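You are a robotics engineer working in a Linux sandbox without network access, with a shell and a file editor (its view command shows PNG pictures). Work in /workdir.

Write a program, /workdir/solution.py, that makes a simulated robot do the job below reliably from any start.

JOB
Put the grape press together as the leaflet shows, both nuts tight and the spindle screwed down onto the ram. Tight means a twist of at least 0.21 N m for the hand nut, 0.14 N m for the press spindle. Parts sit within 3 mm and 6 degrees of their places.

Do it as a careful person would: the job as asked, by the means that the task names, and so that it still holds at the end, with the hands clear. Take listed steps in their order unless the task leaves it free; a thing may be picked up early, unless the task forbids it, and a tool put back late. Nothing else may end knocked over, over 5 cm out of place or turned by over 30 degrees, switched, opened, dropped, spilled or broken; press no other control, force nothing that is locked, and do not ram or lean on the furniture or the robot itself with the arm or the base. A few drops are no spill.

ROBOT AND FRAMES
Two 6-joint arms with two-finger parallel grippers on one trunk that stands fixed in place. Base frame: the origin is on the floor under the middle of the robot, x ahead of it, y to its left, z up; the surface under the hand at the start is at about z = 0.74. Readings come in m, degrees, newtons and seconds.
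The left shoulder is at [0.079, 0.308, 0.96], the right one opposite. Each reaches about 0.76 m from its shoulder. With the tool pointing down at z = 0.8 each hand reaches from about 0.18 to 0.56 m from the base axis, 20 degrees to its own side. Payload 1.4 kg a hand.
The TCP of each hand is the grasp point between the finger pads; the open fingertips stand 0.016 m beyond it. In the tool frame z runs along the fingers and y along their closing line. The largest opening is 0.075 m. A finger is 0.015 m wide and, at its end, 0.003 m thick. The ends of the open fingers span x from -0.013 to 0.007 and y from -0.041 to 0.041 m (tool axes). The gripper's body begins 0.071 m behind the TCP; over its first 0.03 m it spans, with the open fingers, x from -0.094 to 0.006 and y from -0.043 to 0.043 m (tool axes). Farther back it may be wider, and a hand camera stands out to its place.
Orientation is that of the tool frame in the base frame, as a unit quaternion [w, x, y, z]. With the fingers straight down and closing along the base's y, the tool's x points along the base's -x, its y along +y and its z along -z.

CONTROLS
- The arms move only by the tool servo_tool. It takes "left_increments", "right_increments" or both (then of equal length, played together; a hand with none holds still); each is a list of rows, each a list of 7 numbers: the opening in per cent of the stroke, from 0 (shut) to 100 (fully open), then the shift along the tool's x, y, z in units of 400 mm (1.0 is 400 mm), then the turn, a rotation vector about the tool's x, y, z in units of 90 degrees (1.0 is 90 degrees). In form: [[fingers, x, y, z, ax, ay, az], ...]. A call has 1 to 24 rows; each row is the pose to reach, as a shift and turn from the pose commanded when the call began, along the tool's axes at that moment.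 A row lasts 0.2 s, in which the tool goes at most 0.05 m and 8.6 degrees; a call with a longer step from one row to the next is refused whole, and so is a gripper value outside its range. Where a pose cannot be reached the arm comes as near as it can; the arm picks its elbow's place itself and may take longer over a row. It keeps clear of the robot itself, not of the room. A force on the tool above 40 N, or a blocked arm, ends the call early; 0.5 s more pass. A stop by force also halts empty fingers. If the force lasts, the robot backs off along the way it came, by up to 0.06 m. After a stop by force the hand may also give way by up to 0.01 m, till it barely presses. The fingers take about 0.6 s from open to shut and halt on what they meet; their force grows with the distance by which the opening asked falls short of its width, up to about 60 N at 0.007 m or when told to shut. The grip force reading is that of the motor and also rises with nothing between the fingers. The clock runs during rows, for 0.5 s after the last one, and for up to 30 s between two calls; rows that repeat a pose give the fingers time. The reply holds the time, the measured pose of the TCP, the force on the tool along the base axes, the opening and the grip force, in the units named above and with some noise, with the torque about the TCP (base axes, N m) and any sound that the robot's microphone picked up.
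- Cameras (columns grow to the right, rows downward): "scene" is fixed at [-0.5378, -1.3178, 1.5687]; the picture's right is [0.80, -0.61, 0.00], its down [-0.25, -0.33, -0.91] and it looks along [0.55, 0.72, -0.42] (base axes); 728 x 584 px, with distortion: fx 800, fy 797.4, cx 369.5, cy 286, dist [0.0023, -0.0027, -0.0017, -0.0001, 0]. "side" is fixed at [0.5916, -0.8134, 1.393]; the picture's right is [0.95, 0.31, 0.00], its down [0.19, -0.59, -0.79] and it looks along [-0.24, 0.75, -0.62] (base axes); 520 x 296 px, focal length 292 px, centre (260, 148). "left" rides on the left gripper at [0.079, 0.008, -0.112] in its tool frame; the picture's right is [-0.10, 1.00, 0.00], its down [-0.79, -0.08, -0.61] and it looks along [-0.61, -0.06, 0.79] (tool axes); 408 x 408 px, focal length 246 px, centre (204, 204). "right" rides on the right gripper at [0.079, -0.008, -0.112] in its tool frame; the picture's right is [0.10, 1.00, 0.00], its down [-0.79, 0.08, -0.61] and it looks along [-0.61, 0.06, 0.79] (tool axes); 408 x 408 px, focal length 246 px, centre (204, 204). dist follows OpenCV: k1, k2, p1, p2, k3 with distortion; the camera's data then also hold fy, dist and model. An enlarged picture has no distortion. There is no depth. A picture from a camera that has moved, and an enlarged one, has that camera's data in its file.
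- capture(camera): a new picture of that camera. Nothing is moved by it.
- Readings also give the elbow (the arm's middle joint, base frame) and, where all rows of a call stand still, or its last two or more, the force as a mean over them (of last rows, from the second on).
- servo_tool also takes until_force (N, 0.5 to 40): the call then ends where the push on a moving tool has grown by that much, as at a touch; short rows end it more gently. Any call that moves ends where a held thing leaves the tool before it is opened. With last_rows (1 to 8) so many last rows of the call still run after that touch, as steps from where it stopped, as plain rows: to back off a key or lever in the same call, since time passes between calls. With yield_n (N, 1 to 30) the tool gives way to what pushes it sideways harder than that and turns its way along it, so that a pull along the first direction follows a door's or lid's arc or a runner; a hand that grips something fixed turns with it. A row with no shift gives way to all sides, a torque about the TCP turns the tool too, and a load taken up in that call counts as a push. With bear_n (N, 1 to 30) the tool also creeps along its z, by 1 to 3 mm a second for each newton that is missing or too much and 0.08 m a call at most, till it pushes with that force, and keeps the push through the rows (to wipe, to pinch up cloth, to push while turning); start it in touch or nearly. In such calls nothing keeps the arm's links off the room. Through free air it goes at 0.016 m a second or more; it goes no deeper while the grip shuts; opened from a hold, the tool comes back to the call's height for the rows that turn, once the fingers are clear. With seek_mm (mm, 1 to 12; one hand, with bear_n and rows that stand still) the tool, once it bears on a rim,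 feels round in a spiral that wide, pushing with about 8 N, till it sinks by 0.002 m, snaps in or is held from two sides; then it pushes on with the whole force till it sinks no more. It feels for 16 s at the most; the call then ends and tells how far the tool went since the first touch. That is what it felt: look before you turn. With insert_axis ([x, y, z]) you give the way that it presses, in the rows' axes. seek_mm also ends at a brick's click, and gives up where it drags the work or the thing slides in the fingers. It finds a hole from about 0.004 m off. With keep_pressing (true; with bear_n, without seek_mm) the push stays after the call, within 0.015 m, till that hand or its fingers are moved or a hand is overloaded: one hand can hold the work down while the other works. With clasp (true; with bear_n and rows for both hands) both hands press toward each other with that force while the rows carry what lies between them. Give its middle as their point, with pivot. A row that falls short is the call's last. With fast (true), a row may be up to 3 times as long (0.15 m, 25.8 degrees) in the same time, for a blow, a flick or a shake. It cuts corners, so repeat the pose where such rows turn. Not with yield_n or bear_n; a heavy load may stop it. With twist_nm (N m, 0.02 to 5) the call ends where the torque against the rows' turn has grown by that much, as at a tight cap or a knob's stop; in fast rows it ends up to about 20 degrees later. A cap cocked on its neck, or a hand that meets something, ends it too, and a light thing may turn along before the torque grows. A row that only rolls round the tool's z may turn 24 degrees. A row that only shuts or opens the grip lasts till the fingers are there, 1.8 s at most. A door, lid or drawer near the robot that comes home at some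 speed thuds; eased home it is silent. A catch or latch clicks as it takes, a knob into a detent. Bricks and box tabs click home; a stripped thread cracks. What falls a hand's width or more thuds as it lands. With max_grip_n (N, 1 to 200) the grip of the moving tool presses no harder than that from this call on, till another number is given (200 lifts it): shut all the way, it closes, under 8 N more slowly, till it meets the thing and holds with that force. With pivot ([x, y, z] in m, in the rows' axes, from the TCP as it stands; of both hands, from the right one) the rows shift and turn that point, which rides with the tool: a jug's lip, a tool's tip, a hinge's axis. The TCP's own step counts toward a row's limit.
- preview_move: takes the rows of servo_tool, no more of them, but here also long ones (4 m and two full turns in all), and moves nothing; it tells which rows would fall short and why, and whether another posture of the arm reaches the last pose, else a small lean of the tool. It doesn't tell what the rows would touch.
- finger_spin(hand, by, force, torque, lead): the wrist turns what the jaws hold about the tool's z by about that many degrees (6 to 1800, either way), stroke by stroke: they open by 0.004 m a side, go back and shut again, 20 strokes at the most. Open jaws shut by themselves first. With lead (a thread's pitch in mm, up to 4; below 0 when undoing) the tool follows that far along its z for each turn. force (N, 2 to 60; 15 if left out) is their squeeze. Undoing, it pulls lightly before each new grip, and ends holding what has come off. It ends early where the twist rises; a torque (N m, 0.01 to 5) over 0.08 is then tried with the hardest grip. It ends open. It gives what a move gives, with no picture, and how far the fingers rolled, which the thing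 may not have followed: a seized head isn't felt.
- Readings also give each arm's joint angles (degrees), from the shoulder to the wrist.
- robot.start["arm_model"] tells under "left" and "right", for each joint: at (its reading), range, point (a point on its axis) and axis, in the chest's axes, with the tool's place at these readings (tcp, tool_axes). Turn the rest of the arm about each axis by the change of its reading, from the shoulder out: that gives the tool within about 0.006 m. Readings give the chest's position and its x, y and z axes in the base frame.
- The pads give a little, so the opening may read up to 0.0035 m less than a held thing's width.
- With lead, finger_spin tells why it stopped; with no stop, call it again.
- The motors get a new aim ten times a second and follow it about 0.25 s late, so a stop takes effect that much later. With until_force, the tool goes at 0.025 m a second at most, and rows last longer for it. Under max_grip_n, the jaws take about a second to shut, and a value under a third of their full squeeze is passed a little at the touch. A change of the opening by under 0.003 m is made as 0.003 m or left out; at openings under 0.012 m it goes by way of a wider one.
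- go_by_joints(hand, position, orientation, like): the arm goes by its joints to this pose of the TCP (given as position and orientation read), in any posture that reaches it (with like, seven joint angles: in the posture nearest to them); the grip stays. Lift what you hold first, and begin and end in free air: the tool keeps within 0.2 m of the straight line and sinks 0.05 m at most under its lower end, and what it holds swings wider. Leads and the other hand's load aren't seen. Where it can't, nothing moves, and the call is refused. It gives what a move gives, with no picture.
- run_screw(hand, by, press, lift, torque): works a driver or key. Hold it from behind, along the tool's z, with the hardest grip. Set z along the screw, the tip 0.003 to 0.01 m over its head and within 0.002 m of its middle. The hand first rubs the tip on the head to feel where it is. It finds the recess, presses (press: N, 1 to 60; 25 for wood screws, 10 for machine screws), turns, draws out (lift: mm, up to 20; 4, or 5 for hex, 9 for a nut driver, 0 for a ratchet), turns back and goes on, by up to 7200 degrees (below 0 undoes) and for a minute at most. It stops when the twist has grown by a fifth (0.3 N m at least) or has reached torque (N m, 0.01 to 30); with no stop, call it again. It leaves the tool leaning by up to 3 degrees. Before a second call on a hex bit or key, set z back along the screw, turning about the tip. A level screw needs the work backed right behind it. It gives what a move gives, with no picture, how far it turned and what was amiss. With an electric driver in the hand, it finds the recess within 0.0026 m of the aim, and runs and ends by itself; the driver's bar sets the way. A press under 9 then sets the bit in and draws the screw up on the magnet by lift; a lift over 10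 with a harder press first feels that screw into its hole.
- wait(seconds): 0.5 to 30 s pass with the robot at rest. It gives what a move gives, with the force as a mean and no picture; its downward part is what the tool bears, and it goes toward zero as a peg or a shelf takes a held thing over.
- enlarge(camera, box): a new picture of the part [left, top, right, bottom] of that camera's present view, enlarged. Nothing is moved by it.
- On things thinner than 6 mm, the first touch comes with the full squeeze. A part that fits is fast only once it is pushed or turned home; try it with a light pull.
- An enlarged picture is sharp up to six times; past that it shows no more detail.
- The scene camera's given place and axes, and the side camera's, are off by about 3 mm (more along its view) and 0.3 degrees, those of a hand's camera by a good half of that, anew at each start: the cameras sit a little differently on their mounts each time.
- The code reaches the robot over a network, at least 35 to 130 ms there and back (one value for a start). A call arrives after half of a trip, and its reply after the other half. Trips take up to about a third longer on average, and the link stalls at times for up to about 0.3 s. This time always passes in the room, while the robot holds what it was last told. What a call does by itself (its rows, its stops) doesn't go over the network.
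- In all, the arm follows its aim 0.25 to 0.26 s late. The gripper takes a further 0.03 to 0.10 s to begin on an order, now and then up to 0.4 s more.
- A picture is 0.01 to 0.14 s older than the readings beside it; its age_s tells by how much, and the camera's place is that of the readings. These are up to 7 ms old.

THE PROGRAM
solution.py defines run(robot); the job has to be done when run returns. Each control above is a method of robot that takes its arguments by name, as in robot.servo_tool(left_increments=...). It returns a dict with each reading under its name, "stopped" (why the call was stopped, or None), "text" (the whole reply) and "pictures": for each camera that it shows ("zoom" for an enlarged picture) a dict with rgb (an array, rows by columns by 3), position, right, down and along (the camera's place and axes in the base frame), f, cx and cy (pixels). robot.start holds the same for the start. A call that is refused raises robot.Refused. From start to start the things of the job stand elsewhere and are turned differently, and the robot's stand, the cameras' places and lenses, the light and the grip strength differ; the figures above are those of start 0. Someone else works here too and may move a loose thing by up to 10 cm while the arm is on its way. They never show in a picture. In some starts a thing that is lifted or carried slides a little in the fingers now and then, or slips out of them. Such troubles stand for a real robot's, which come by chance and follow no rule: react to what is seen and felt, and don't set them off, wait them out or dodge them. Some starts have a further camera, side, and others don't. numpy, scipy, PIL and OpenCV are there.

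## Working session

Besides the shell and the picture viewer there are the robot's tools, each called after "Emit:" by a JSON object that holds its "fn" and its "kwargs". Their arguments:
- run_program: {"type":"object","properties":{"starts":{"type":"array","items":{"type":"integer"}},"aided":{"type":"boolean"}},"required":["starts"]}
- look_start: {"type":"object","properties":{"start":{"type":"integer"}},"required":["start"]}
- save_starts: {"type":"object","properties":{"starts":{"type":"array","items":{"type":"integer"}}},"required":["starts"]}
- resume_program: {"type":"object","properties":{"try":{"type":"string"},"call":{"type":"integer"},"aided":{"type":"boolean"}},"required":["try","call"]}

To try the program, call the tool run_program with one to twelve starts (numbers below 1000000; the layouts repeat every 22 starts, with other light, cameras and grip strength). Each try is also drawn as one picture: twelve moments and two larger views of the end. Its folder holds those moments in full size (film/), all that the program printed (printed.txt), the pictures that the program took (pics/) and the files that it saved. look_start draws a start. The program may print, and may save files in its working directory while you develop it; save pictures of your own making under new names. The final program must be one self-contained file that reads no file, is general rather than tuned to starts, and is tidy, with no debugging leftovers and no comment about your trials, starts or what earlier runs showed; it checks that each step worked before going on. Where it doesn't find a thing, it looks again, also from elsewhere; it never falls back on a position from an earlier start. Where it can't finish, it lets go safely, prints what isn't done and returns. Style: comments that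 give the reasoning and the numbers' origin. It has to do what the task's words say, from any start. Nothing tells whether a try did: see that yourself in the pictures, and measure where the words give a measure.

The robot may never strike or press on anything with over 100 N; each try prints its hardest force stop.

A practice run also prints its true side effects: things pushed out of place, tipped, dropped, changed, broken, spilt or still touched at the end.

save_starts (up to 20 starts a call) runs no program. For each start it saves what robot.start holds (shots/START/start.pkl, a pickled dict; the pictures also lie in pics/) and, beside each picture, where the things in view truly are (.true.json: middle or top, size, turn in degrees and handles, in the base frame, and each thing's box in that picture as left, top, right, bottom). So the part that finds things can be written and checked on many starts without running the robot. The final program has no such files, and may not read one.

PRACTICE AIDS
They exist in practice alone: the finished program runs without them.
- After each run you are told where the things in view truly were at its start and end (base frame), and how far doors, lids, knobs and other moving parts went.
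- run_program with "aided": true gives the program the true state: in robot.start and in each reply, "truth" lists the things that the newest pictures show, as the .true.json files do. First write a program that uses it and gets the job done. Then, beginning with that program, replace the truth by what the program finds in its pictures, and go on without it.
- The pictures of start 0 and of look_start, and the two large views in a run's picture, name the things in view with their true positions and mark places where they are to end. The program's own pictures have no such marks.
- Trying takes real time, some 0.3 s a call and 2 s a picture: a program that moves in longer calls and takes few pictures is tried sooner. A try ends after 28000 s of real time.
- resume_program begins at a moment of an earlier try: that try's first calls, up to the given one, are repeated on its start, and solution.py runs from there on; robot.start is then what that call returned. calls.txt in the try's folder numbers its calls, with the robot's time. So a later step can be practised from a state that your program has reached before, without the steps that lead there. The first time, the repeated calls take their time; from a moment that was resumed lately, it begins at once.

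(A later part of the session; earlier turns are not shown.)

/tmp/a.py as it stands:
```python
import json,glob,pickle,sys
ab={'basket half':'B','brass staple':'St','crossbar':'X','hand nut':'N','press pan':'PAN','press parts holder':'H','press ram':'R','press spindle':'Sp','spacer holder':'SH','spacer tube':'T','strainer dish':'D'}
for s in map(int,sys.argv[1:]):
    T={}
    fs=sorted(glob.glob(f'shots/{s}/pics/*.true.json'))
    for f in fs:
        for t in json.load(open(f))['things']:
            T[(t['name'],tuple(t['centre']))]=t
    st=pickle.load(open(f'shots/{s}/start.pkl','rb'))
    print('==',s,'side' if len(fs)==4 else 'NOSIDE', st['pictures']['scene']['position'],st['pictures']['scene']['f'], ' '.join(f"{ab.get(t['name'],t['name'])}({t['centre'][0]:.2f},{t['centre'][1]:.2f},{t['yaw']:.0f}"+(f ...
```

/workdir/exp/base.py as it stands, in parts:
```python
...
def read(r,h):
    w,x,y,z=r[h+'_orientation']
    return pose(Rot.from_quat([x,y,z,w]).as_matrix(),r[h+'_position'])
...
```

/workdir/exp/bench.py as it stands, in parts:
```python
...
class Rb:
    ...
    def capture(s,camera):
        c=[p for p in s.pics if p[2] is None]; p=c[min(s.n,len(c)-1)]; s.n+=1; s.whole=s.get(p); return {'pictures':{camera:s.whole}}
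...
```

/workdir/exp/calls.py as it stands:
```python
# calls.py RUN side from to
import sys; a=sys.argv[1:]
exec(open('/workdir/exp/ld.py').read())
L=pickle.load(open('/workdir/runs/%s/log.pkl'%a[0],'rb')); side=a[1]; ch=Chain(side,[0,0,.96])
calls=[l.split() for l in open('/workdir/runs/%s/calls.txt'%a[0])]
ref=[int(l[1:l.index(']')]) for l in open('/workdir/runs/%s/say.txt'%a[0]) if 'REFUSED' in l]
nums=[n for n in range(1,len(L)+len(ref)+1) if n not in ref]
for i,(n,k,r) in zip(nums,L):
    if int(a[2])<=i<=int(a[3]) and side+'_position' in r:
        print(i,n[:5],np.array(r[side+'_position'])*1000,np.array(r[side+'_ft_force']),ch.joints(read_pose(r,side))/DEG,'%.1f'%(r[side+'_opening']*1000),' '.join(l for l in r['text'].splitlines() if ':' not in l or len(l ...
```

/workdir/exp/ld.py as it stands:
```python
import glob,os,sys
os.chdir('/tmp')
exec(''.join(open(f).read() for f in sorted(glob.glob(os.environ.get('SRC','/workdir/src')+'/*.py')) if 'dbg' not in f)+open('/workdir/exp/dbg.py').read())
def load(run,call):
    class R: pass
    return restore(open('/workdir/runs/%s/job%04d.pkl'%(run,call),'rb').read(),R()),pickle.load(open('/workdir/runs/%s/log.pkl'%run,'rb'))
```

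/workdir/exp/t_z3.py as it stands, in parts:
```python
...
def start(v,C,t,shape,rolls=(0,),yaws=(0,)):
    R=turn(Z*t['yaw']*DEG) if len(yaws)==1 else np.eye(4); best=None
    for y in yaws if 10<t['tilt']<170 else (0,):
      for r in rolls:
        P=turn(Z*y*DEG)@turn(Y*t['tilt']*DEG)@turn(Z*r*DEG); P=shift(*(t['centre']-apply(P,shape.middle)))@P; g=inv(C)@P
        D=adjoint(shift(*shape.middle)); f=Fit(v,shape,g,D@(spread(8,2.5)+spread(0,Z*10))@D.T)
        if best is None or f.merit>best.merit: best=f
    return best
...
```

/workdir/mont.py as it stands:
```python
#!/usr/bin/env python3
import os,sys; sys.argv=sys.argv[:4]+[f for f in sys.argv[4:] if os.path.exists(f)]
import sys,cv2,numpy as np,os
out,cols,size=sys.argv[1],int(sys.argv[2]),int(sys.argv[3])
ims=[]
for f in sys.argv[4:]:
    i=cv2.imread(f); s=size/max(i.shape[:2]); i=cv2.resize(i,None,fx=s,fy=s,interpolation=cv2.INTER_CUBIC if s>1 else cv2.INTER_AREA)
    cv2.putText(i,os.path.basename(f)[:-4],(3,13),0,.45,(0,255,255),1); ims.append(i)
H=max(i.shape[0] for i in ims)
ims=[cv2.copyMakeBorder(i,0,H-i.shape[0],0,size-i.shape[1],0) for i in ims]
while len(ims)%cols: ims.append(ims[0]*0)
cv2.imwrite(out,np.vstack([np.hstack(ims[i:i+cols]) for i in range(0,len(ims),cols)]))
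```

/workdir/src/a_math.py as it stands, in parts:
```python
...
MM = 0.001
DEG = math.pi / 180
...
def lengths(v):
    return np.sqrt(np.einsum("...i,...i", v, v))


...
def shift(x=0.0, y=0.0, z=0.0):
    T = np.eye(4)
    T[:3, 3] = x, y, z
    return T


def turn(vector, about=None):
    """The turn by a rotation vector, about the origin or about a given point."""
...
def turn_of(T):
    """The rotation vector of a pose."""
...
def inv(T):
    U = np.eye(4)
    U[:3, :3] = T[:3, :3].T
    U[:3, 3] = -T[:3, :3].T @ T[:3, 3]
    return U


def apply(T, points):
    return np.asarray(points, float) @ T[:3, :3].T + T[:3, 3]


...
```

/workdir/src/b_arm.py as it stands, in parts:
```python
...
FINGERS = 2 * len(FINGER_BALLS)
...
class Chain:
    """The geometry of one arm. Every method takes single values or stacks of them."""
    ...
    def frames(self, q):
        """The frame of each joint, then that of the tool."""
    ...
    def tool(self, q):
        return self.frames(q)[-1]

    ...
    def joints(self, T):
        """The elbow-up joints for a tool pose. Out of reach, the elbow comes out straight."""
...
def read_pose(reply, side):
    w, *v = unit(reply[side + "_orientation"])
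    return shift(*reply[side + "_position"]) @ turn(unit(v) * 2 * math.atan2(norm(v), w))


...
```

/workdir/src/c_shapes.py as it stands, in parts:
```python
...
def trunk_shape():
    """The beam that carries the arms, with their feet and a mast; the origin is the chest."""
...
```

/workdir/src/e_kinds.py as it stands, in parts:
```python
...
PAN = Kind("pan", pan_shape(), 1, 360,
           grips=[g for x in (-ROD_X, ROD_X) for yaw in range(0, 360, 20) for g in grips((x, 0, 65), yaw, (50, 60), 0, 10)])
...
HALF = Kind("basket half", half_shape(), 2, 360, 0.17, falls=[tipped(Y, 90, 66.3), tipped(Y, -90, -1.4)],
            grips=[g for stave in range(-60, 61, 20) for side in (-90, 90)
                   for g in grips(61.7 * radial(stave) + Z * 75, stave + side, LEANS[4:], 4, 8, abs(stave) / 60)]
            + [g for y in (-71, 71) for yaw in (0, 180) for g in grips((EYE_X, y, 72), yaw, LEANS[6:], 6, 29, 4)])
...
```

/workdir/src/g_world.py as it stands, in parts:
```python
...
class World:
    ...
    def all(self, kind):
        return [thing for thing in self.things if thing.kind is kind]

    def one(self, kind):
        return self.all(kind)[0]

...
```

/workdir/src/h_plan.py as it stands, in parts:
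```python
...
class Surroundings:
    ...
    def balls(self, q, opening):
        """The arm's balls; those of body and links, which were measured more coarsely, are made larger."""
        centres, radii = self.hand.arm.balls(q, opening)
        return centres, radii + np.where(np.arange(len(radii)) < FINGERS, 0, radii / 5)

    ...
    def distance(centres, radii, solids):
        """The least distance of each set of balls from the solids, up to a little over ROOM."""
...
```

```bash
cd /workdir; export OMP_NUM_THREADS=1 OPENBLAS_NUM_THREADS=1; cat > exp/selfan2.py <<'E'
exec(open('/workdir/exp/ld.py').read())
from scipy.optimize import minimize
d=pickle.load(open('/workdir/runs/029_start15/self.pkl','rb'))
st=pickle.load(open('/workdir/shots/15/start.pkl','rb')); chest=np.array(st['chest position']); ch=Chain('left',chest)
d=[x for x in d if 'joint' not in x[1]]
Q=np.array([q for q,t in d]); ok=np.array([t.startswith('every') for q,t in d]); bad=np.array(['no clear posture' in t for q,t in d])
keep=ok|bad; Q=Q[keep]; bad=bad[keep]
c,r=ch.balls(Q,0.03); tk=trunk_shape()
names=np.array(['fing']*FINGERS+['body']*16+['roll']*2+['stalk']*6+['cam']+['up']*3+['fore']*6+['wrist']*2)
h=np.isin(names,['fing','body','roll','stalk','cam']); c=c[:,h]; r=r[h]; names=names[h]
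fr=ch.frames(Q); loc=lambda F,p: np.einsum('nji,nkj->nki',F[:,:3,:3],p-F[:,None,:3,3])
T=fr[-1]
def parts(p):
    cc=c.copy(); rr=r.copy(); cc[:,-1]=(T@np.r_[p[0]*MM,8*MM,p[1]*MM,1])[:,:3]; rr[-1]=p[2]*MM
    rr=rr+np.where(names=='fing',p[3],np.where(names=='cam',0,p[4]))*MM
    a=loc(fr[0],cc)/MM; b=loc(fr[1],cc)/MM; w=(cc-chest)/MM; rr=rr/MM
    box=lambda x,lo,hi: (lambda e: lengths(np.maximum(e,0))+np.minimum(e.max(axis=-1),0))(np.maximum(lo-x,x-hi))
    beam=box(w,np.array([-80,-432,-172]),np.array([169+p[5],432,-110+p[6]]))
    def caps(x,z0,z1,R,cx=0): return lengths(x-np.stack([0*x[...,0]+cx,0*x[...,0],np.clip(x[...,2],z0,z1)],-1))-R
    foot=caps(a,-110,p[7],p[8],p[9]); up=caps(b,p[10],264,p[11],p[12]); mast=caps(w,-110,800,30,-46)
    return np.stack([x-rr for x in (beam,foot,up,mast)],-1)
def dist(p): return parts(p).min(axis=(1,2))
p0=np.array([86,-121,14,0,0,0,0,0,45,0,0,40,0.])
def loss(p,s): x=dist(p)/s*np.where(bad,1,-1); return np.logaddexp(0,np.minimum(x,6)+0.1*np.maximum(x-6,0)).sum()+((p-p0)**2).sum()/400
p=p0
for s in (6,3,2):
    p=minimize(loss,p,args=(s,),method='BFGS',options=dict(maxiter=40,eps=1e-2)).x; D=dist(p); print(s,p.round(),((D<0)!=bad).sum())
P=parts(p)
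for i in np.flatnonzero((D<0)!=bad):
    k=np.unravel_index(P[i].argmin(),P[i].shape); print((Q[i]/DEG).round(),bad[i],'%.0f'%D[i],names[k[0]],'beam foot up mast'.split()[k[1]])
print(collections.Counter((names[np.unravel_index(P[i].argmin(),P[i].shape)[0]],np.unravel_index(P[i].argmin(),P[i].shape)[1]) for i in np.flatnonzero(bad)))
E
time python3 exp/selfan2.py
```

```text
6 [  79. -123.   19.   11.    9.   -8.    9.   10.   53.    9.  -14.   41.   -4.] 33
3 [  80. -124.   18.   11.    7.   -5.   11.   15.   48.   15.  -15.   36.    5.] 30
2 [  80. -124.   17.   11.    7.   -5.   11.   14.   48.   15.  -18.   33.    8.] 28
[ 82.  23. 136.  38.  33. -35.] True 2 fing beam
[-31.  27. 131.  34.  37.  39.] True 4 fing beam
[ 66. -20. 136.  76.   8.  28.] False -0 fing foot
[ 61. -31. 148.  54. -23. -48.] False -1 fing beam
[ 33. -36. 170.  -1.  16.  -3.] False -0 cam beam
[-17. -19. 146.  54.   1.  52.] True 4 fing beam
[-14. -12. 155.  31.   9. -77.] True 7 fing beam
[-48.  -4. 132.  51.  -2. -10.] False -3 fing beam
[ 98. -43. 147.  63.  29. -16.] False -2 cam up
[ 65. -26. 151.  49. -26. -48.] False -7 fing beam
[-24. -14. 151.  58. -23.  54.] False -9 fing beam
[-27.   5. 141.  36.  38.  -5.] False -19 fing beam
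[-62. -20. 163. -14.  36. -29.] True 4 fing beam
[-49. -11. 145.  42. -19. -26.] True 1 fing beam
[-65.  17. 135.  14. -30.  80.] False -2 body beam
[ 25. -33. 135.  67.  22.   5.] False -1 cam up
[-55.  -5. 149.  46. -37.  84.] False -7 fing beam
[ 56. -36. 158.  60.  45. -94.] False -16 body foot
[ -60.  -23.  137.   85.  -34. -107.] True 1 body foot
[ 46.   6. 157.  -6. -38.  13.] True 2 cam beam
[ 83. -22. 154.  24.  33.   3.] False -1 cam up
[-63.  34. 124.  28. -23.  23.] False -5 body beam
[-41.  -7. 151.  19.   5.  25.] True 9 body beam
[ 13. -31. 145.  50.   3. -24.] False -1 cam foot
[ 55.  -2. 133.  66.  25.  80.] False -1 fing beam
[  4.   2. 142.  49.  -5.  11.] False -1 fing beam
[ -8. -33. 134.  82.  36.  -3.] True 0 cam up
[-57.  10. 161. -13. -28.  33.] False -10 body beam
Counter({(np.str_('fing'), np.int64(0)): 50, (np.str_('cam'), np.int64(1)): 41, (np.str_('cam'), np.int64(0)): 39, (np.str_('body'), np.int64(0)): 30, (np.str_('cam'), np.int64(2)): 28, (np.str_('body'), np.int64(1)): 16, (np.str_('stalk'), np.int64(1)): 10, (np.str_('body'), np.int64(2)): 8, (np.str_('fing'), np.int64(2)): 7, (np.str_('fing'), np.int64(1)): 4, (np.str_('stalk'), np.int64(0)): 4, (np.str_('stalk'), np.int64(2)): 1})
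real	2m1.541s
user	1m47.184s
sys	0m12.382s
```

```bash
cd /workdir; grep -n "trunk" src/*.py | cut -c1-150; cat exp/brief.sh exp/heads.sh; exp/heads.sh 028_start17 | head -70
```

```text
src/c_shapes.py:344:def trunk_shape():
src/g_world.py:120:        self.trunk = trunk_shape(), shift(*robot.start["chest position"])
src/h_plan.py:17:        self.solids = [world.trunk] + [(thing.shape, thing.pose) for thing in world.known(but) if not thing.held]
src/h_plan.py:57:        """What it would cost to lose a part there: more from higher up, over other things, and toward the trunk."""
#!/bin/bash
# brief.sh RUN from to [width]
awk -v a=${2:-0} -v b=${3:-99999} '{n=substr($1,2)+0} n>=a && n<=b' /workdir/runs/$1/say.txt | sed -E 's/ ok [0-9.]+\/([0-9.]+)\/[0-9.]+ d/ \1 d/g; s/ +/ /g' | cut -c1-${4:-190}
#!/bin/bash
grep -E "DROP|PICK|PUT|GOAL|TROUBLE|STOP|SOUND|SCREW|TUG|LOSE|SURVEY|REFUSED" /workdir/runs/$1/say.txt | grep -v "missing \[\]" | sed -E 's/ +/ /g' | cut -c1-150 | head -${2:-60}
[104] GOAL strainer dish
[104] PICK left strainer dish at [297.9 414.8 748.5] cost 0.0 t=135
[118] PUT left strainer dish pan [401. 142.2 752.2] t=151
[145] GOAL basket half
[145] PICK left basket half at [499.5 359.3 782.4] cost 0.2 t=195
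[157] PUT left basket half None [354.3 406.9 740. ] t=208
[176] PICK left basket half at [323.9 388.6 782.5] cost 0.9 t=227
[188] PUT left basket half pan [401.6 139.3 752.6] t=241
[227] GOAL basket half
[227] PICK left basket half at [484.8 452.8 782. ] cost 0.9 t=276
[242] PUT left basket half pan [401.4 138.9 752.7] t=291
[288] GOAL staple
[288] PICK left staple at [ 211.3 -116.8 758.8] cost 0.1 t=331
[291] LOSE spindle [266. -97.8 758.3]
[291] LOSE staple [ 211.3 -117. 758.8]
[292] TROUBLE the staple isn't seen where it should be
[294] GOAL staple
[303] PICK left staple at [603.5 -48.5 758.5] cost 0.4 t=394
[317] PUT left staple pan [480.2 141.3 808.4] t=410
[325] TROUBLE the left arm doesn't reach
[328] GOAL staple
[328] PUT left staple parts holder [512.6 -66.9 757.5] t=420
[364] PICK left staple at [512.5 -66. 776.3] cost 0.9 t=446
[379] PUT left staple pan [477.3 150.5 808.4] t=463
[383] TROUBLE the left arm doesn't reach
[385] GOAL staple
[385] PUT left staple pan [477.1 150.4 808.4] t=471
[412] PICK left staple at [482.3 148.7 827.3] cost 0.6 t=490
[426] PUT left staple pan [476. 150.1 808.4] t=502
[560] TROUBLE the staple doesn't go down into its place
[563] GOAL staple
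[563] PUT left staple None [325. 460. 740.] t=602
[580] PICK left staple at [324.4 459.6 757.8] cost 1.6 t=616
[591] PUT left staple pan [475.5 149. 808.4] t=626
[710] TROUBLE the staple doesn't go down into its place
[713] GOAL staple
[713] PUT left staple pan [475.7 149.9 808.4] t=716
[842] TROUBLE the staple doesn't go down into its place
[845] GOAL staple
[845] PUT left staple pan [479.2 148.9 808.5] t=824
[969] GOAL staple
[969] PICK left staple at [ 212.4 -118.4 759.3] cost 0.0 t=911
[972] LOSE spindle [ 264.1 -100. 756. ]
[972] LOSE staple [ 212.3 -118.1 759.3]
[973] TROUBLE the staple isn't seen where it should be
[974] GOAL staple
[982] PICK left staple at [ 214.6 -112.9 753.7] cost 0.4 t=970
[985] LOSE staple [ 214.3 -114. 754. ]
[986] TROUBLE the staple isn't seen where it should be
[987] GOAL staple
[994] PICK left staple at [ 210.8 -118.6 761.8] cost 0.0 t=1007
[997] LOSE staple [ 210.7 -118.8 761.7]
[998] TROUBLE the staple isn't seen where it should be
[999] GOAL staple
[1005] PICK right staple at [ 215. -114.1 761.9] cost 0.4 t=1024
[1007] LOSE spindle [ 265.8 -100.6 757.8]
[1007] LOSE staple [ 215.1 -114.1 761.9]
[1008] TROUBLE the staple isn't seen where it should be
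[1009] GOAL staple
[1017] PICK left staple at [ 210.9 -118.3 761.9] cost 0.1 t=1096
```

```bash
cd /workdir; python3 /tmp/a.py 17 15; exp/brief.sh 028_start17 275 330 170; python3 exp/calls.py 028_start17 left 280 300 60
```

```text
== 17 side [ 0.6934 -0.8085  1.247 ] 660.6 B(0.46,0.46,90) B(0.48,0.37,98) St(0.20,-0.11,93) St(0.59,-0.03,44) X(0.37,-0.33,85) N(0.45,-0.31,160) N(0.71,-0.15,69) PAN(0.37,0.15,-86) H(0.49,-0.12,-90) R(0.35,-0.11,-86) Sp(0.25,-0.09,46,t73,z0.757) SH(0.40,0.56,-106) T(0.36,0.57,-106) T(0.43,0.55,-106) D(0.28,0.42,107)
== 15 side [ 0.855  -0.5392  1.1138] 619.5 B(0.17,0.81,0) B(0.26,0.64,-77) St(0.49,0.11,-39) St(0.56,0.11,-87) X(0.36,0.11,-69) N(0.55,0.42,-125) N(0.57,0.05,-38) press leaflet(0.53,0.68,-41) PAN(0.26,0.35,-140) H(0.54,0.30,-45) R(0.45,0.22,138) Sp(0.40,0.53,96,t73,z0.757) T(-0.08,0.57,-21) T(-0.05,0.63,-21) D(0.09,0.50,132)
[275] study pan 0.94 d0.4, half 0.95 d0.0, z:pan 0.93 d0.3, z:half 0.97 d0.0 miss(0.4 0.9 1.8|0.3 -0.0 0.0) err[ 0.8 -1. -0.6] t0
[281] settle (0.5 -0.3 0.3|-0.0 -0.3 -0.0) 6 (1.2 -0.0 -0.5|-0.2 -0.2 0.2)
[282] creep [ 0. -0. 3.] 1 lag 1.1 (0.6 -0.7 1.1|-0.2 0.0 0.0)
[282] lower True (0.6 -0.7 0.1|-0.2 0.0 0.0)
[287] study pan 0.89 d1.0, half 0.95 d0.8, z:pan 0.87 d0.2, z:half 0.95 d0.1 miss(-0.8 -1.0 -0.1|0.0 -0.1 -0.6) err[ 0.9 0.1 -0.6] t0
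[288] GOAL staple
[288] SURVEY missing []
[288] PICK left staple at [ 211.3 -116.8 758.8] cost 0.1 t=331
[290] travel 2 (-3.6 -1.8 0.3|-0.3 0.1 -0.2)
[291] LOSE spindle [266. -97.8 758.3]
[291] LOSE staple [ 211.3 -117. 758.8]
[292] study spin GONE 0.93/0.20/0.99 d0.0, stap GONE 1.00/0.01/0.10 d0.0 tilt0
[292] TROUBLE the staple isn't seen where it should be
[294] GOAL staple
[296] travel 2 (1.2 1.3 2.2|0.7 -0.3 0.0)
[297] travel 1 (0.1 -0.1 -2.3|0.2 0.7 0.8)
[299] fallen spindle 6s (283, -123, 768, 39) (268, -98, 755, 74) (272, -129, 769, 26) true (254, -90, 757, 73)
[300] confirm spindle True 1.00/0.91/0.98 z 0.80/0.90 [266. -99. 756.] tilt 71 [12.5 -8.9 -1.2] 
[300] fallen staple 18s (216, -115, 758, 16) (216, -114, 754, 16) (329, -140, 834, 28) true (589, -33, 759, 0) (200, -109, 759, 0)
[301] confirm staple False 1.00/0.90/0.98 z 0.43/0.98 [ 334. -141. 827.] tilt 19 [134.1 -32.4 67.9] 
[302] confirm staple True 1.00/0.79/0.98 z 0.90/0.98 [ 213. -117. 759.] tilt 2 [12.8 -7.9 0.2] 
[302] SURVEY missing []
[303] travel 1 (-3.5 1.4 -0.4|-0.4 0.5 -0.8)
[303] PICK left staple at [603.5 -48.5 758.5] cost 0.4 t=394
[306] travel 3 (0.2 -2.4 0.9|-0.2 -0.3 -0.0)
[308] study stap 1.00 d0.3, z:stap 0.99 d0.2 tilt0
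[309] settle (-0.5 1.3 1.7|-0.0 -0.1 0.1) 0 (-0.5 1.3 1.7|-0.0 -0.1 0.1)
[311] study stap 1.00 d0.3, z:stap 1.00 d0.2 tilt0
[311] settle (0.6 0.8 1.8|-0.1 -0.2 0.3) 0 (0.6 0.8 1.8|-0.1 -0.2 0.3)
[312] settle (0.3 -0.1 0.3|-0.0 -0.1 0.2) 0 (0.3 -0.1 0.3|-0.0 -0.1 0.2)
[317] study stap 1.00 d2.8, z:stap 0.95 d1.1 tilt0
[317] held (-15.4 -0.1 14.6|-112.5 0.2 -140.2) open 30.9 tilt 40
[317] PUT left staple pan [480.2 141.3 808.4] t=410
[318] travel 1 (-3.3 -4.3 -3.3|-1.0 -0.6 -0.7)
[320] study pan no 0.00/0.00/0.00 d0.0, stap 0.89 d0.2, z:stap 0.92 d0.3 miss(-2.2 7.5 42.1|0.7 1.0 -0.8) err[-2.6 -2.1 -0.3] t3
[323] settle (-1.2 2.6 -0.9|0.3 0.1 0.2) 2 (0.6 0.1 -1.2|0.2 0.1 0.1)
[325] study pan no 0.00/0.00/0.00 d0.0, stap 0.94 d0.1, z:stap 0.91 d0.4 miss(-5.3 13.0 35.0|0.5 0.6 -83.1) err[ 0.9 -1.4 -0.4] t2
[325] TROUBLE the left arm doesn't reach
[328] GOAL staple
[328] SURVEY missing []
[328] PUT left staple parts holder [512.6 -66.9 757.5] t=420
[329] travel 1 (0.7 2.6 -4.5|0.5 0.5 -0.1)
280 go_by [422.2 204.  832.2] [ 0.2  0.2 -1.6] [-15.9  26.6 105.5  35.3   4.6  27. ] 7.1 
281 go_by [419.3 204.8 832. ] [ 0.   0.3 -0.7] [-15.9  26.6 105.5  36.    4.5  27.2] 7.1 
282 go_by [421.1 204.1 829.5] [ 0.2 -0.2 -0.2] [-15.8  27.  105.6  35.2   4.8  27.1] 6.8 
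283 go_by [421.4 204.1 829.5] [ 0.6  0.7 -0.5] [-15.8  26.9 105.7  35.    4.7  27. ] 6.8 
284 servo [421.4 204.1 829.5] [-0.3  0.6 -0.3] [-15.8  26.9 105.7  35.    4.7  27. ] 19.0 
285 servo [414.3 207.9 859.9] [-0.7 -0.3 -1.4] [-15.5  22.3 104.9  40.3   4.9  27.6] 19.0 
288 servo [415.6 207.5 876.1] [-0.7  0.3 -0.2] [-15.6  21.1 102.7  43.5   4.8  27.5] 19.0 
289 servo [306.1  37.2 890. ] [-0.7  1.1 -0.7] [-46.7  22.7  96.9  51.3  -2.9 -12.6] 55.8 
290 servo [200.3 -91.6 812. ] [-0.5  2.6  0.3] [-69.1  44.4  80.8  55.9 -10.5 -64.7] 55.8 
293 go_by [199.5 -93.3 812.2] [0.9 0.2 0. ] [-69.2  44.5  80.6  55.9 -10.4 -64.8] 55.8 
294 servo [200.1 -93.9 852.1] [ 1.3  0.3 -1.8] [-69.1  41.5  76.2  63.  -10.3 -64.8] 55.8 
295 servo [369.  210.6 973.7] [ 0.9 -0.8 -0.4] [-14.8  15.7  87.3  74.3  -7.2 -40.8] 55.8 
296 servo [ 136.4  466.2 1033. ] [ 0.6 -0.1  1. ] [ 62.4 -14.8 104.5  83.4  -1.5   6.3] 55.8 
297 servo [ 136.3  466.2 1033. ] [0.6 0.7 0.1] [ 62.4 -14.8 104.5  83.4  -1.5   6.3] 55.8 
```

```bash
cd /workdir; ls runs/028_start17/ov02[89]* runs/028_start17/ov03[12]* ; python3 mont.py mine/m.png 3 500 runs/028_start17/ov0291.jpg runs/028_start17/ov0286.jpg runs/028_start17/ov0319.jpg runs/028_start17/ov0320.jpg runs/028_start17/ov0324.jpg runs/028_start17/ov0325.jpg; exp/brief.sh 028_start17 186 275 200 | grep -v -E "settle|travel"
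```

```text
runs/028_start17/ov0286.jpg
runs/028_start17/ov0287.jpg
runs/028_start17/ov0291.jpg
runs/028_start17/ov0298.jpg
runs/028_start17/ov0310.jpg
runs/028_start17/ov0311.jpg
runs/028_start17/ov0316.jpg
runs/028_start17/ov0317.jpg
runs/028_start17/ov0319.jpg
runs/028_start17/ov0320.jpg
runs/028_start17/ov0324.jpg
runs/028_start17/ov0325.jpg
[188] study half 0.97 d2.9, z:half 0.96 d0.1 tilt1
[188] held (0.5 0.9 0.1|0.2 0.3 -3.5) open 7.5 tilt 20
[188] PUT left basket half pan [401.6 139.3 752.6] t=241
[193] study pan 0.92 d3.9, half 0.96 d0.1, z:pan 0.91 d0.2, z:half 0.97 d0.1 miss(5.9 -12.4 107.8|-0.9 0.6 -0.2) err[-0.9 -0.1 -0. ] t1
[196] study pan 0.95 d1.0, half 0.96 d0.0, z:pan 0.95 d0.1, z:half 0.96 d0.0 miss(11.6 -3.4 96.8|-0.3 0.3 -0.4) err[-1.1 -0.3 0.1] t0
[202] study pan 0.93 d0.5, half 0.97 d0.0, z:pan 0.94 d0.1, z:half 0.97 d0.0 miss(12.0 0.8 26.2|0.1 0.0 -0.3) err[-0.2 -0.4 -0.3] t0
[206] creep [ 0.1 0. 12.5] 4 lag -0.4 (-0.0 -0.5 -0.4|-0.1 -0.1 0.3)
[208] study pan 0.95 d0.5, half 0.98 d0.0, z:pan 0.95 d0.1, z:half 0.97 d0.0 miss(12.7 -0.4 14.4|0.1 -0.1 0.2) err[-0.4 -0.2 -0.1] t0
[212] creep [ 0.6 -12. 0. ] 4 lag -0.2 (0.3 0.2 0.9|0.1 0.2 0.1)
[214] study pan 0.93 d0.3, half 0.97 d0.0, z:pan 0.96 d0.2, z:half 0.97 d0.0 miss(0.4 -0.2 15.7|-0.1 0.0 -0.0) err[-0.7 -0.8 -0.8] t0
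[218] creep [ 0.1 0. 12.5] 4 lag 0.3 (0.6 0.2 0.3|-0.0 -0.1 -0.1)
[220] study pan 0.95 d0.5, half 0.95 d0.1, z:pan 0.99 d0.2, z:half 0.97 d0.0 miss(0.1 0.6 2.4|0.1 -0.1 -0.1) err[-0. -0.3 -1.1] t0
[221] creep [0. 0. 3.] 1 lag 1.1 (0.6 -0.5 1.1|-0.0 -0.1 -0.1)
[221] lower True (0.6 -0.5 0.1|-0.0 -0.1 -0.1)
[226] study pan 0.92 d1.3, half 0.95 d0.5, z:pan 0.96 d0.1, z:half 0.95 d0.1 miss(0.2 0.9 -0.1|0.0 -0.2 0.6) err[-1. 0.5 -0.5] t0
[227] GOAL basket half
[227] SURVEY missing []
[227] PICK left basket half at [484.8 452.8 782. ] cost 0.9 t=276
[230] study half 0.95 d2.1, z:half 0.97 d0.2 tilt0
[234] study half 0.96 d0.5, z:half 0.97 d0.0 tilt0
[242] study half 0.99 d3.7, z:half 0.99 d0.3 tilt1
[242] held (1.1 -1.0 -0.1|-0.8 0.6 2.5) open 7.1 tilt 20
[242] PUT left basket half pan [401.4 138.9 752.7] t=291
[247] study pan 0.88 d1.5, half 0.97 d0.1, z:pan 0.90 d0.1, z:half 0.97 d0.1 miss(13.8 -3.2 99.9|-0.8 -0.2 0.4) err[ 0.3 -0.9 -0.5] t1
[250] study pan 0.88 d0.6, half 0.96 d0.0, z:pan 0.90 d0.1, z:half 0.97 d0.1 miss(12.3 -2.7 97.2|-0.8 0.0 0.0) err[ 0.6 -0. -0.3] t1
[254] study pan 0.91 d1.4, half 0.97 d2.1, z:pan 0.89 d0.0, z:half 0.98 d0.7 miss(11.8 0.8 24.8|-1.0 0.5 -1.7) err[ 1. 0.2 -1. ] t1
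[258] creep [ 0.1 -0. 12.5] 4 lag -0.1 (0.1 0.4 -0.1|0.2 0.2 0.0)
[260] study pan 0.92 d0.6, half 0.99 d0.1, z:pan 0.90 d0.2, z:half 0.98 d0.1 miss(12.8 0.6 15.2|0.1 -0.2 0.0) err[ 0.5 -0.7 -0.2] t0
[264] creep [-0.6 12. 0. ] 4 lag 0.3 (-0.2 0.3 0.5|-0.0 -0.1 -0.2)
[266] study pan 0.90 d0.9, half 0.98 d0.1, z:pan 0.92 d0.1, z:half 0.99 d0.1 miss(1.9 0.3 14.1|0.1 -0.2 -0.3) err[ 1.3 -0.6 -0.3] t0
[273] creep [ 0.1 -0. 12.5] 4 lag 0.6 (0.8 -0.0 0.6|-0.0 -0.0 -0.0)
[275] study pan 0.94 d0.4, half 0.95 d0.0, z:pan 0.93 d0.3, z:half 0.97 d0.0 miss(0.4 0.9 1.8|0.3 -0.0 0.0) err[ 0.8 -1. -0.6] t0
```

View /workdir/mine/m.png

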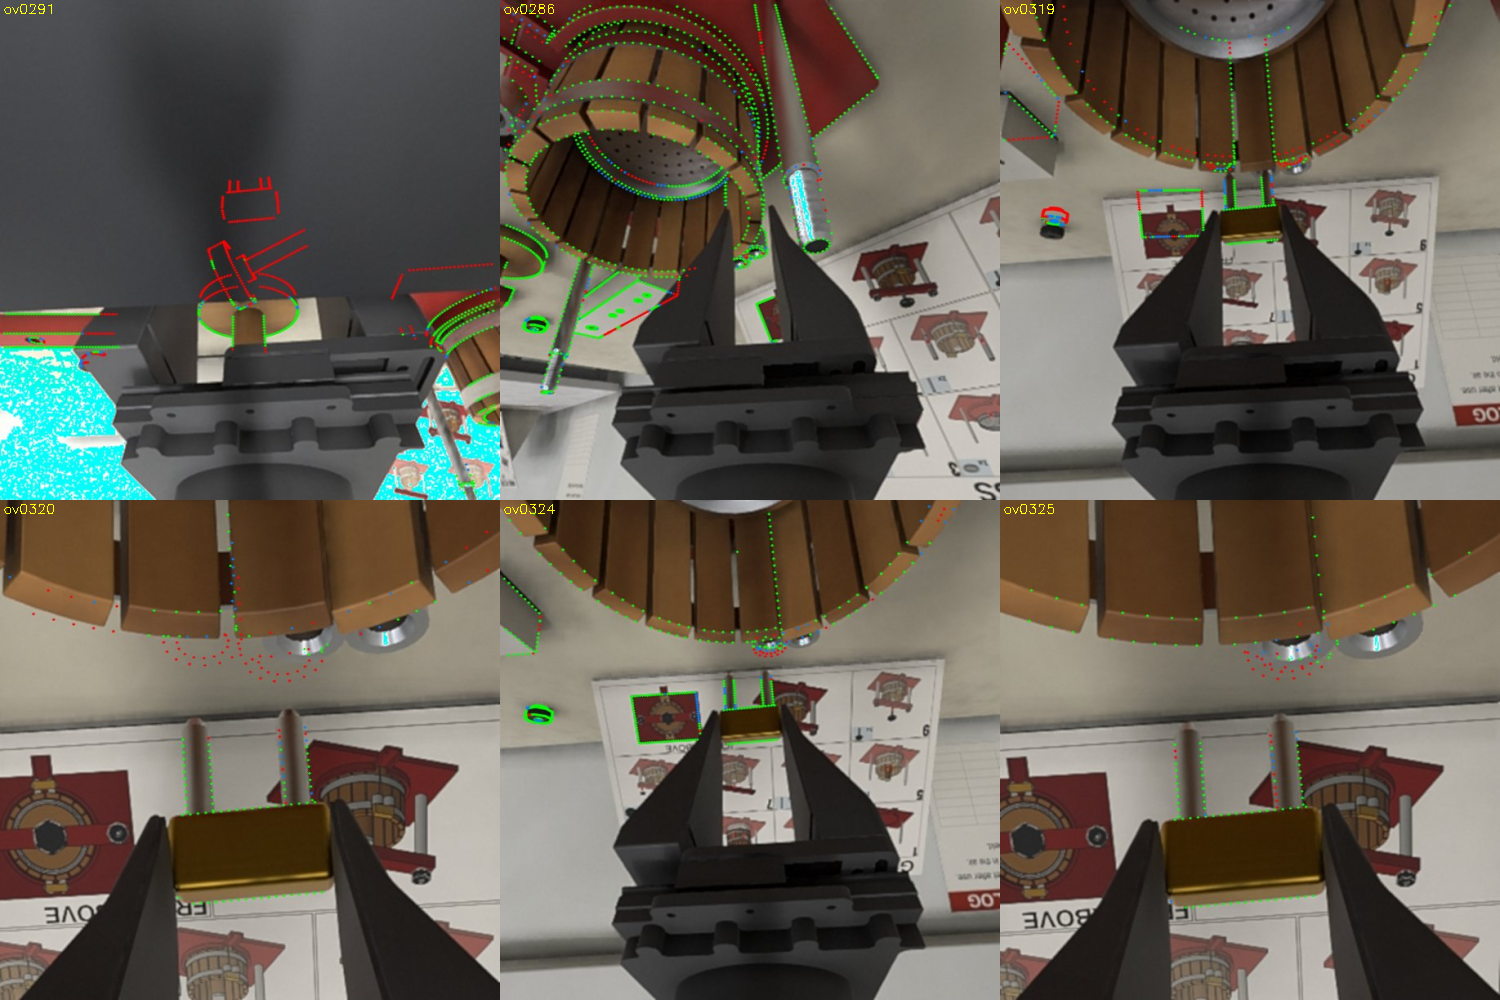

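```bash
cd /workdir; cat > exp/hist.py <<'E'
import pickle,sys
st,EV=pickle.load(open('/workdir/runs/%s/events.pkl'%sys.argv[1],'rb')); names=sys.argv[2].split(','); lo,hi=(int(a) for a in sys.argv[3:5]) if len(sys.argv)>3 else (0,99999)
last={}
for e in EV:
    for n in names:
        ts=[t for t in e['truth'] if n in t['name']]
        s=' '.join('(%d %d %d y%s t%s)'%(*[1000*c for c in t['centre']],t['yaw'],t['tilt']) for t in ts)
        if ts and s!=last.get(n) and lo<=e['call']<=hi: print(e['call'],e['name'],n,s)
        if ts: last[n]=s
E
python3 exp/hist.py 028_start17 "half,pan" 280 600; python3 exp/calls.py 028_start17 left 303 325 20; grep -A12 -i "side effect" runs/028_start17/*.txt | head -20
```

```text
285 study half (387 117 795 y-86.0 t0) (383 182 795 y93.0 t0)
318 study half (387 123 795 y-75.0 t0) (374 184 795 y105.0 t0)
409 study half (387 122 795 y-76.0 t0) (374 184 795 y105.0 t0)
565 study half (388 122 795 y-76.0 t0) (374 184 795 y105.0 t0)
303 servo [ 135.4  465.3 1032.5] [-0.2  0.8  0. ] [ 62.6 -14.9 104.7  83.5  -1.5   6.3] 55.8 
304 servo [574.4  -5.7 809. ] [-0.7 -0.1 -0.2] [-29.3  61.6  54.4  30.1  10.3  20.4] 55.8 
305 servo [573.9  -8.3 808.9] [-1.7  0.5 -0.2] [-29.6  61.8  54.2  30.   10.2  20.3] 55.8 
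306 servo [576.8  -8.2 795.7] [-1.4  1.1  0.7] [-29.5  63.1  55.   27.6  10.   20.4] 55.8 
309 servo [578.2  -8.2 794.9] [-1.9  1.  -0.1] [-29.4  63.6  54.   28.1  10.   20. ] 55.8 
312 servo [592.3 -21.8 772. ] [-1.3  0.8  0.5] [-29.9  72.7  41.3  31.6   9.7  19.5] 55.8 
313 servo [592.8 -22.1 772.2] [-0.7  1.5 -0.1] [-30.   72.8  41.1  31.6   9.5  19.3] 30.9 
314 servo [592.4 -21.9 792.5] [-0.9 -0.3 -1.6] [-30.   71.3  39.4  34.9   9.5  19.3] 30.9 
315 servo [595.1 -23.5 801.1] [ 1.4 -1.  -1.2] [-30.   71.8  36.6  36.9   9.5  19.3] 30.9 
318 servo [452.7 154.7 888. ] [-0.4 -0.7 -1.4] [-25.2  17.5 109.5  22.  -16.6 -15.8] 30.9 
321 servo [455.  158.  874.7] [-0.6  0.   0.1] [-25.1  19.6 109.7  20.6 -17.6 -15.8] 30.9 
322 go_by [454.8 158.3 874.6] [ 0.6 -1.1 -0.8] [-25.1  19.5 109.8  20.6 -17.6 -15.7] 30.9 
323 go_by [453.1 160.4 875. ] [ 1.3 -1.2 -0.1] [-24.9  19.  110.3  20.5 -17.7 -15.7] 30.9 
```

```bash
cd /workdir; python3 exp/hist.py 028_start17 "pan,dish" 0 99999; ls runs/028_start17 | grep -v -E "^ov|^job"; python3 - <<'E'
import pickle,numpy as np
L=pickle.load(open('/workdir/runs/028_start17/log.pkl','rb'))
for i in (288,289,290,294,295,296,303,304,318):
    n,k,r=L[i-1]; print(i,n,list(k)[:1],len(k.get('left_increments',k.get('right_increments',[]))),r['text'][:0], [l for l in r['text'].splitlines() if not l.startswith(('left','right','time','chest'))][:3])
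E
```

```text
3 look pan (370 149 825 y-86.0 t0)
3 look dish (276 421 748 y107.0 t0)
116 glance dish (275 426 782 y111.0 t0)
122 study dish (380 154 803 y-50.0 t1)
125 study dish (382 150 784 y-51.0 t0)
131 study dish (385 149 775 y-51.0 t1)
136 study dish (384 149 765 y-51.0 t0)
142 study dish (383 149 761 y-51.0 t0)
273 study dish (385 149 761 y-51.0 t0)
318 study dish (381 154 761 y-47.0 t0)
868 study dish (382 154 761 y-47.0 t0)
calls.txt
events.pkl
film
film.png
log.pkl
pics
printed.txt
say.txt
solution.py
288 servo_tool ['left_increments'] 4  []
289 servo_tool ['left_increments'] 7  []
290 servo_tool ['left_increments'] 6  []
294 servo_tool ['left_increments'] 7  []
295 servo_tool ['left_increments'] 11  []
296 servo_tool ['left_increments'] 12  []
303 servo_tool ['right_increments'] 15  []
304 servo_tool ['left_increments'] 24  []
318 servo_tool ['left_increments'] 11  []
```

```bash
cd /workdir; export OMP_NUM_THREADS=1 OPENBLAS_NUM_THREADS=1; cat > /tmp/t.py <<'E'
exec(open('/workdir/exp/ld.py').read())
job,L=load('028_start17',294); w=job.world; h=w.hands[0]; arm=h.arm
names=np.array(['fing']*FINGERS+['body']*16+['roll']*2+['stalk']*6+['cam']+['up']*3+['fore']*6+['wrist']*2)
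q=lambda c: arm.joints(read_pose(L[c-1][2],'left'))+h.offset
print(h.offset/DEG)
for a,b in ((288,289),(294,295),(303,304),(306,312),(315,318)):
    Q=np.linspace(q(a),q(b),21); c,r=arm.balls(Q,0.031)
    for t in w.all(HALF)+[w.one(PAN)]:
        D=t.shape.distance(apply(inv(t.pose),c))-r; k=np.unravel_index(D.argmin(),D.shape)
        print(a,b,t.kind.name,'%.0f'%(D.min()/MM),k[0],names[k[1]],c[k]/MM)
E
python3 /tmp/t.py
```

```text
[-0.6  0.5 -0.3 -4.1  1.4 -6.5]
288 289 basket half 28 9 fing [375.   90.1 866.8]
288 289 basket half 22 1 fing [434.3 194.1 861.2]
288 289 pan 21 11 fing [384.9  53.2 927. ]
294 295 basket half 77 12 fing [359.6  71.2 914.3]
294 295 basket half 92 14 fing [363.5 102.5 924.5]
294 295 pan 30 12 fing [374.3  40.2 923.7]
303 304 basket half 25 20 cam [489.1  86.1 852.9]
303 304 basket half 34 19 cam [493.2 125.7 874.6]
303 304 pan 68 16 cam [479.  239.8 936.6]
306 312 basket half 25 0 cam [491.   83.8 838.5]
306 312 basket half 46 0 cam [491.   83.8 838.5]
306 312 pan 51 20 cam [505.2  69.4 814.7]
315 318 basket half 35 4 cam [480.5  79.7 874.4]
315 318 basket half 39 20 fing [469.9 150.8 877.5]
315 318 pan 48 10 cam [428.8 100.9 911.3]
```

```bash
cd /workdir; python3 - <<'E'
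import pickle
st,EV=pickle.load(open('/workdir/runs/028_start17/events.pkl','rb'))
for e in EV:
    if 280<e['call']<322: print(e['call'],e['name'],e.get('side'),[(t['name'][-5:],t['yaw']) for t in e['truth'] if t['name'][-4:] in ('half',' pan','dish')],[p[0] for p in e['pics']])
E
python3 exp/calls.py 028_start17 right 294 304 20; sed -n '283,320p' runs/028_start17/calls.txt | cut -c1-90 | awk 'NR%1==0' | grep -v -E "capture|enlarge" | head -30
```

```text
282 release None [('s pan', -86.0), (' dish', -51.0), (' half', -86.0), (' half', 94.0)] []
285 study left [('s pan', -86.0), (' dish', -51.0), (' half', -86.0), (' half', 93.0)] [151, 152]
287 bed None [('s pan', -86.0), (' dish', -51.0), (' half', -86.0), (' half', 93.0)] []
290 study left [('s pan', -86.0), (' dish', -51.0), (' half', -86.0), (' half', 93.0)] [153, 154]
297 look right [('s pan', -86.0), (' dish', -51.0), (' half', -86.0), (' half', 93.0)] [155]
298 search right [('s pan', -86.0), (' dish', -51.0), (' half', -86.0), (' half', 93.0)] [156, 157, 158, 159]
306 study left [('s pan', -86.0), (' dish', -51.0), (' half', -86.0), (' half', 93.0)] [160, 161]
309 study left [('s pan', -86.0), (' dish', -51.0), (' half', -86.0), (' half', 93.0)] [162, 163]
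313 grasp left [('s pan', -86.0), (' dish', -51.0), (' half', -86.0), (' half', 93.0)] []
315 glance left [('s pan', -86.0), (' dish', -51.0), (' half', -86.0), (' half', 93.0)] [164, 165]
318 study left [('s pan', -86.0), (' dish', -47.0), (' half', -75.0), (' half', 105.0)] [166, 167]
294 servo [ 152.5 -467.5 1028.1] [-0.6 -0.3  0.5] [-60.8 -13.8 104.8  81.3   0.4   0.6] 10.2 
295 servo [ 152.5 -467.5 1028.1] [-0.7 -0.1 -0.6] [-60.8 -13.8 104.8  81.3   0.4   0.6] 10.2 
296 servo [ 152.5 -467.5 1028.1] [-0.3 -0.3  0.8] [-60.8 -13.8 104.8  81.3   0.4   0.6] 10.2 
297 servo [ 224.3 -127.9 1006.5] [-0.7 -2.2 -0.4] [45.8  1.8 96.6 81.  -1.  -0.8] 10.2 
303 servo [ 153.  -466.6 1029.8] [ 1.  -2.   0.9] [-60.7 -14.2 104.7  81.5   0.4   0.8] 10.2 
304 servo [ 152.7 -466.5 1029.7] [-0.7 -0.3  0.2] [-60.7 -14.3 104.7  81.5   0.4   0.8] 10.2 
283 325.4 s go_by_joints
284 326.4 s servo_tool
285 328.3 s servo_tool
288 330.7 s servo_tool
289 333.2 s servo_tool
290 335.1 s servo_tool
293 336.2 s go_by_joints
294 338.2 s servo_tool
295 341.0 s servo_tool
296 344.0 s servo_tool
297 347.6 s servo_tool
303 393.9 s servo_tool
304 399.4 s servo_tool
305 400.1 s servo_tool
306 401.3 s servo_tool
309 402.7 s servo_tool
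312 405.4 s servo_tool
313 406.8 s servo_tool
314 408.5 s servo_tool
315 409.7 s servo_tool
318 413.1 s servo_tool
```

```bash
cd /workdir; export OMP_NUM_THREADS=1 OPENBLAS_NUM_THREADS=1; cat > /tmp/t.py <<'E'
exec(open('/workdir/exp/ld.py').read())
job,L=load('028_start17',294); w=job.world; h=w.hands[0]; arm=h.arm
j2,_=load('028_start17',328); st=[t for t in j2.world.things if t.held][0]; off2=j2.world.hands[0].offset; print(off2/DEG)
q=lambda c: arm.joints(read_pose(L[c-1][2],'left'))
Q=np.linspace(q(315)+h.offset,q(318)+off2,21); T=arm.tool(Q)@st.local; P=st.shape.skin@T[:,:3,:3].swapaxes(1,2)+T[:,None,:3,3]
for i in range(21):
    D=np.min([t.shape.distance(apply(inv(t.pose),P[i])) for t in w.all(HALF)],axis=0); print(i,'%.0f'%(D.min()/MM),P[i][D.argmin()]/MM, (Q[i]/DEG))
print(len(st.shape.skin)); print(np.round(L[317][1]['left_increments'],3))
E
python3 /tmp/t.py
```

```text
[-0.7  0.5 -0.9 -4.3  1.4 -6.6]
0 208 [596.3 -55.8 789.9] [-30.6  72.2  36.4  32.7  10.9  12.8]
1 202 [599.5 -44.  809.5] [-30.3  69.5  40.   32.    9.6  11.1]
2 195 [607.9 -25.6 817.5] [-30.1  66.8  43.6  31.2   8.3   9.3]
3 187 [606.6 -15.8 810.4] [-29.9  64.1  47.2  30.5   7.    7.5]
4 178 [602.7  -7.5 817. ] [-29.7  61.4  50.8  29.7   5.7   5.8]
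5 168 [598.4   1.1 823.5] [-29.4  58.7  54.4  29.    4.4   4. ]
6 159 [593.4   9.8 829.7] [-29.2  56.   58.   28.2   3.1   2.3]
7 148 [587.9  18.7 835.6] [-29.   53.2  61.6  27.5   1.8   0.5]
8 138 [581.9  27.8 841.2] [-28.7  50.5  65.3  26.7   0.5  -1.3]
9 127 [575.4  37.1 846.5] [-28.5  47.8  68.9  26.   -0.8  -3. ]
10 117 [568.4  46.5 851.5] [-28.3  45.1  72.5  25.2  -2.1  -4.8]
11 106 [560.9  56.1 856.1] [-28.   42.4  76.1  24.5  -3.4  -6.5]
12 94 [553.4  61.6 842.1] [-27.8  39.7  79.7  23.7  -4.7  -8.3]
13 82 [545.2  71.4 846. ] [-27.6  37.   83.3  22.9  -6.  -10.1]
14 70 [536.5  81.3 849.5] [-27.3  34.2  86.9  22.2  -7.3 -11.8]
15 59 [527.5  91.3 852.5] [-27.1  31.5  90.5  21.4  -8.6 -13.6]
16 47 [521.1 102.3 851.3] [-26.9  28.8  94.1  20.7  -9.9 -15.3]
17 37 [511.4 112.5 853.5] [-26.6  26.1  97.7  19.9 -11.2 -17.1]
18 29 [501.3 122.8 855.3] [-26.4  23.4 101.3  19.2 -12.5 -18.9]
19 26 [491.6 128.5 855.9] [-26.2  20.7 105.   18.4 -13.8 -20.6]
20 23 [480.5 138.1 856.9] [-25.9  18.  108.6  17.7 -15.1 -22.4]
260
[[ 0.   0.   0.   0.  -0.   0.  -0. ]
 [ 0.   0.   0.  -0.  -0.   0.  -0.1]
 [ 0.   0.   0.  -0.1 -0.1  0.  -0.1]
 [ 0.   0.1  0.1 -0.2 -0.1  0.  -0.1]
 [ 0.   0.1  0.1 -0.2 -0.1  0.1 -0.2]
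 [ 0.   0.1  0.1 -0.3 -0.2  0.1 -0.2]
 [ 0.   0.2  0.1 -0.3 -0.2  0.1 -0.3]
 [ 0.   0.2  0.1 -0.4 -0.3  0.1 -0.3]
 [ 0.   0.3  0.  -0.5 -0.3  0.1 -0.4]
 [ 0.   0.3  0.  -0.5 -0.3  0.1 -0.4]
 [ 0.   0.3  0.  -0.5 -0.3  0.1 -0.4]]
```

```bash
cd /workdir; cp solution.py old/solution_selfmap.py; cat > exp/mk318.py <<'E'
import pickle,sys
L=pickle.load(open('/workdir/runs/028_start17/log.pkl','rb'))
rows=L[317][1]['left_increments']
src=open('/workdir/src/a_math.py').read()+'''
ROWS=%r
MODE=%r
def show(robot,tag):
    r=robot.capture(camera='side'); t=r['truth']; t=t['things'] if isinstance(t,dict) else t
    print(tag,r.get('time_s'),[(x['name'][-4:],x['yaw'],[round(1000*c) for c in x['centre']]) for x in t if x['name'][-4:] in ('half','dish')])
def run(robot):
    P=[shift(*np.array(r[1:4])*0.4)@turn(np.array(r[4:])*90*DEG) for r in ROWS]
    show(robot,'start')
    last=np.eye(4)
    for part in MODE:
        D=[inv(last)@P[k] for k in part]
        r=robot.servo_tool(left_increments=[[0,*(d[:3,3]/0.4).tolist(),*(turn_of(d)/(90*DEG)).tolist()] for d in D]); last=P[part[-1]]
        print(r['left_position'],r['left_ft_force']); show(robot,part)
'''%(rows,eval(sys.argv[1]))
open('/workdir/solution.py','w').write(src)
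E
python3 exp/mk318.py "[[0,1,2],[3,4],[5],[6],[7],[8,9,10]]"; ls runs | tail -4
```

```text
028_start16
028_start17
028_start36
029_start15
```

Emit:
{"fn": "resume_program", "kwargs": {"try": "028_start17", "call": 317, "aided": true}}

```text
start 17: the program ran to its end; ended at 416 s after 13 calls; force stops 0; side effects: bp staple0 is still touched; picture: runs/030_start17/film.png
truly, at the start (base frame, m): press pan middle [0.37, 0.149, 0.825], turned -86.0 degrees; strainer dish middle [0.276, 0.421, 0.748], turned 107.0 degrees; basket half middle [0.478, 0.369, 0.782], turned 98.0 degrees; basket half middle [0.46, 0.462, 0.782], turned 90.0 degrees; brass staple middle [0.589, -0.033, 0.759], turned 44.0 degrees; spacer tube middle [0.365, 0.572, 0.812], turned -106.0 degrees; brass staple middle [0.2, -0.109, 0.759], turned 93.0 degrees; spacer tube middle [0.432, 0.552, 0.812], turned -106.0 degrees; press ram middle [0.346, -0.114, 0.79], turned -86.0 degrees; crossbar middle [0.366, -0.334, 0.751], turned 85.0 degrees; hand nut middle [0.453, -0.313, 0.749], turned 160.0 degrees; hand nut middle [0.71, -0.149, 0.749], turned 69.0 degrees; press spindle middle [0.254, -0.09, 0.757], turned 46.0 degrees; press parts holder middle [0.495, -0.12, 0.76], turned -90.0 degrees; spacer holder middle [0.398, 0.562, 0.765], turned -106.0 degrees
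truly, at the end (base frame, m): press pan middle [0.37, 0.149, 0.825], turned -86.0 degrees; strainer dish middle [0.385, 0.149, 0.761], turned -51.0 degrees; basket half middle [0.387, 0.117, 0.795], turned -86.0 degrees; basket half middle [0.383, 0.182, 0.795], turned 93.0 degrees; brass staple middle [0.466, 0.146, 0.882], turned 91.0 degrees; spacer tube middle [0.365, 0.572, 0.812], turned -106.0 degrees; brass staple middle [0.2, -0.109, 0.759], turned 93.0 degrees; spacer tube middle [0.432, 0.552, 0.812], turned -106.0 degrees; press ram middle [0.346, -0.114, 0.79], turned -86.0 degrees; crossbar middle [0.366, -0.334, 0.751], turned 85.0 degrees; hand nut middle [0.453, -0.313, 0.749], turned 160.0 degrees; hand nut middle [0.71, -0.149, 0.749], turned 69.0 degrees; press spindle middle [0.254, -0.09, 0.757], turned 46.0 degrees; press leaflet middle [0.734, 0.175, 0.873], turned -91.0 degrees; press parts holder middle [0.495, -0.12, 0.76], turned -90.0 degrees; spacer holder middle [0.398, 0.562, 0.765], turned -106.0 degrees
start None [('dish', -51.0, [385, 149, 761]), ('half', -86.0, [387, 117, 795]), ('half', 93.0, [383, 182, 795])]
[0.5824, 0.0062, 0.8372] [0.3, 0.3, -1.0]
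[0, 1, 2] None [('dish', -51.0, [385, 149, 761]), ('half', -86.0, [387, 117, 795]), ('half', 93.0, [383, 182, 795])]
[0.5547, 0.0474, 0.8522] [-0.1, 0.2, -1.7]
[3, 4] None [('dish', -51.0, [385, 149, 761]), ('half', -86.0, [387, 117, 795]), ('half', 93.0, [383, 182, 795])]
[0.5437, 0.0659, 0.8733] [2.8, -1.7, -1.4]
[5] None [('dish', -51.0, [385, 149, 761]), ('half', -86.0, [387, 117, 795]), ('half', 93.0, [383, 182, 795])]
[0.5211, 0.0895, 0.8778] [1.9, -2.2, -0.6]
[6] None [('dish', -51.0, [385, 149, 761]), ('half', -86.0, [387, 117, 795]), ('half', 93.0, [383, 182, 795])]
[0.5015, 0.1094, 0.8857] [2.4, -1.3, 0.0]
[7] None [('dish', -51.0, [385, 149, 761]), ('half', -86.0, [387, 117, 795]), ('half', 93.0, [383, 182, 795])]
[0.456, 0.1546, 0.8946] [1.9, -0.8, 0.0]
[8, 9, 10] None [('dish', -51.0, [385, 149, 761]), ('half', -86.0, [387, 117, 795]), ('half', 93.0, [383, 182, 795])]
```

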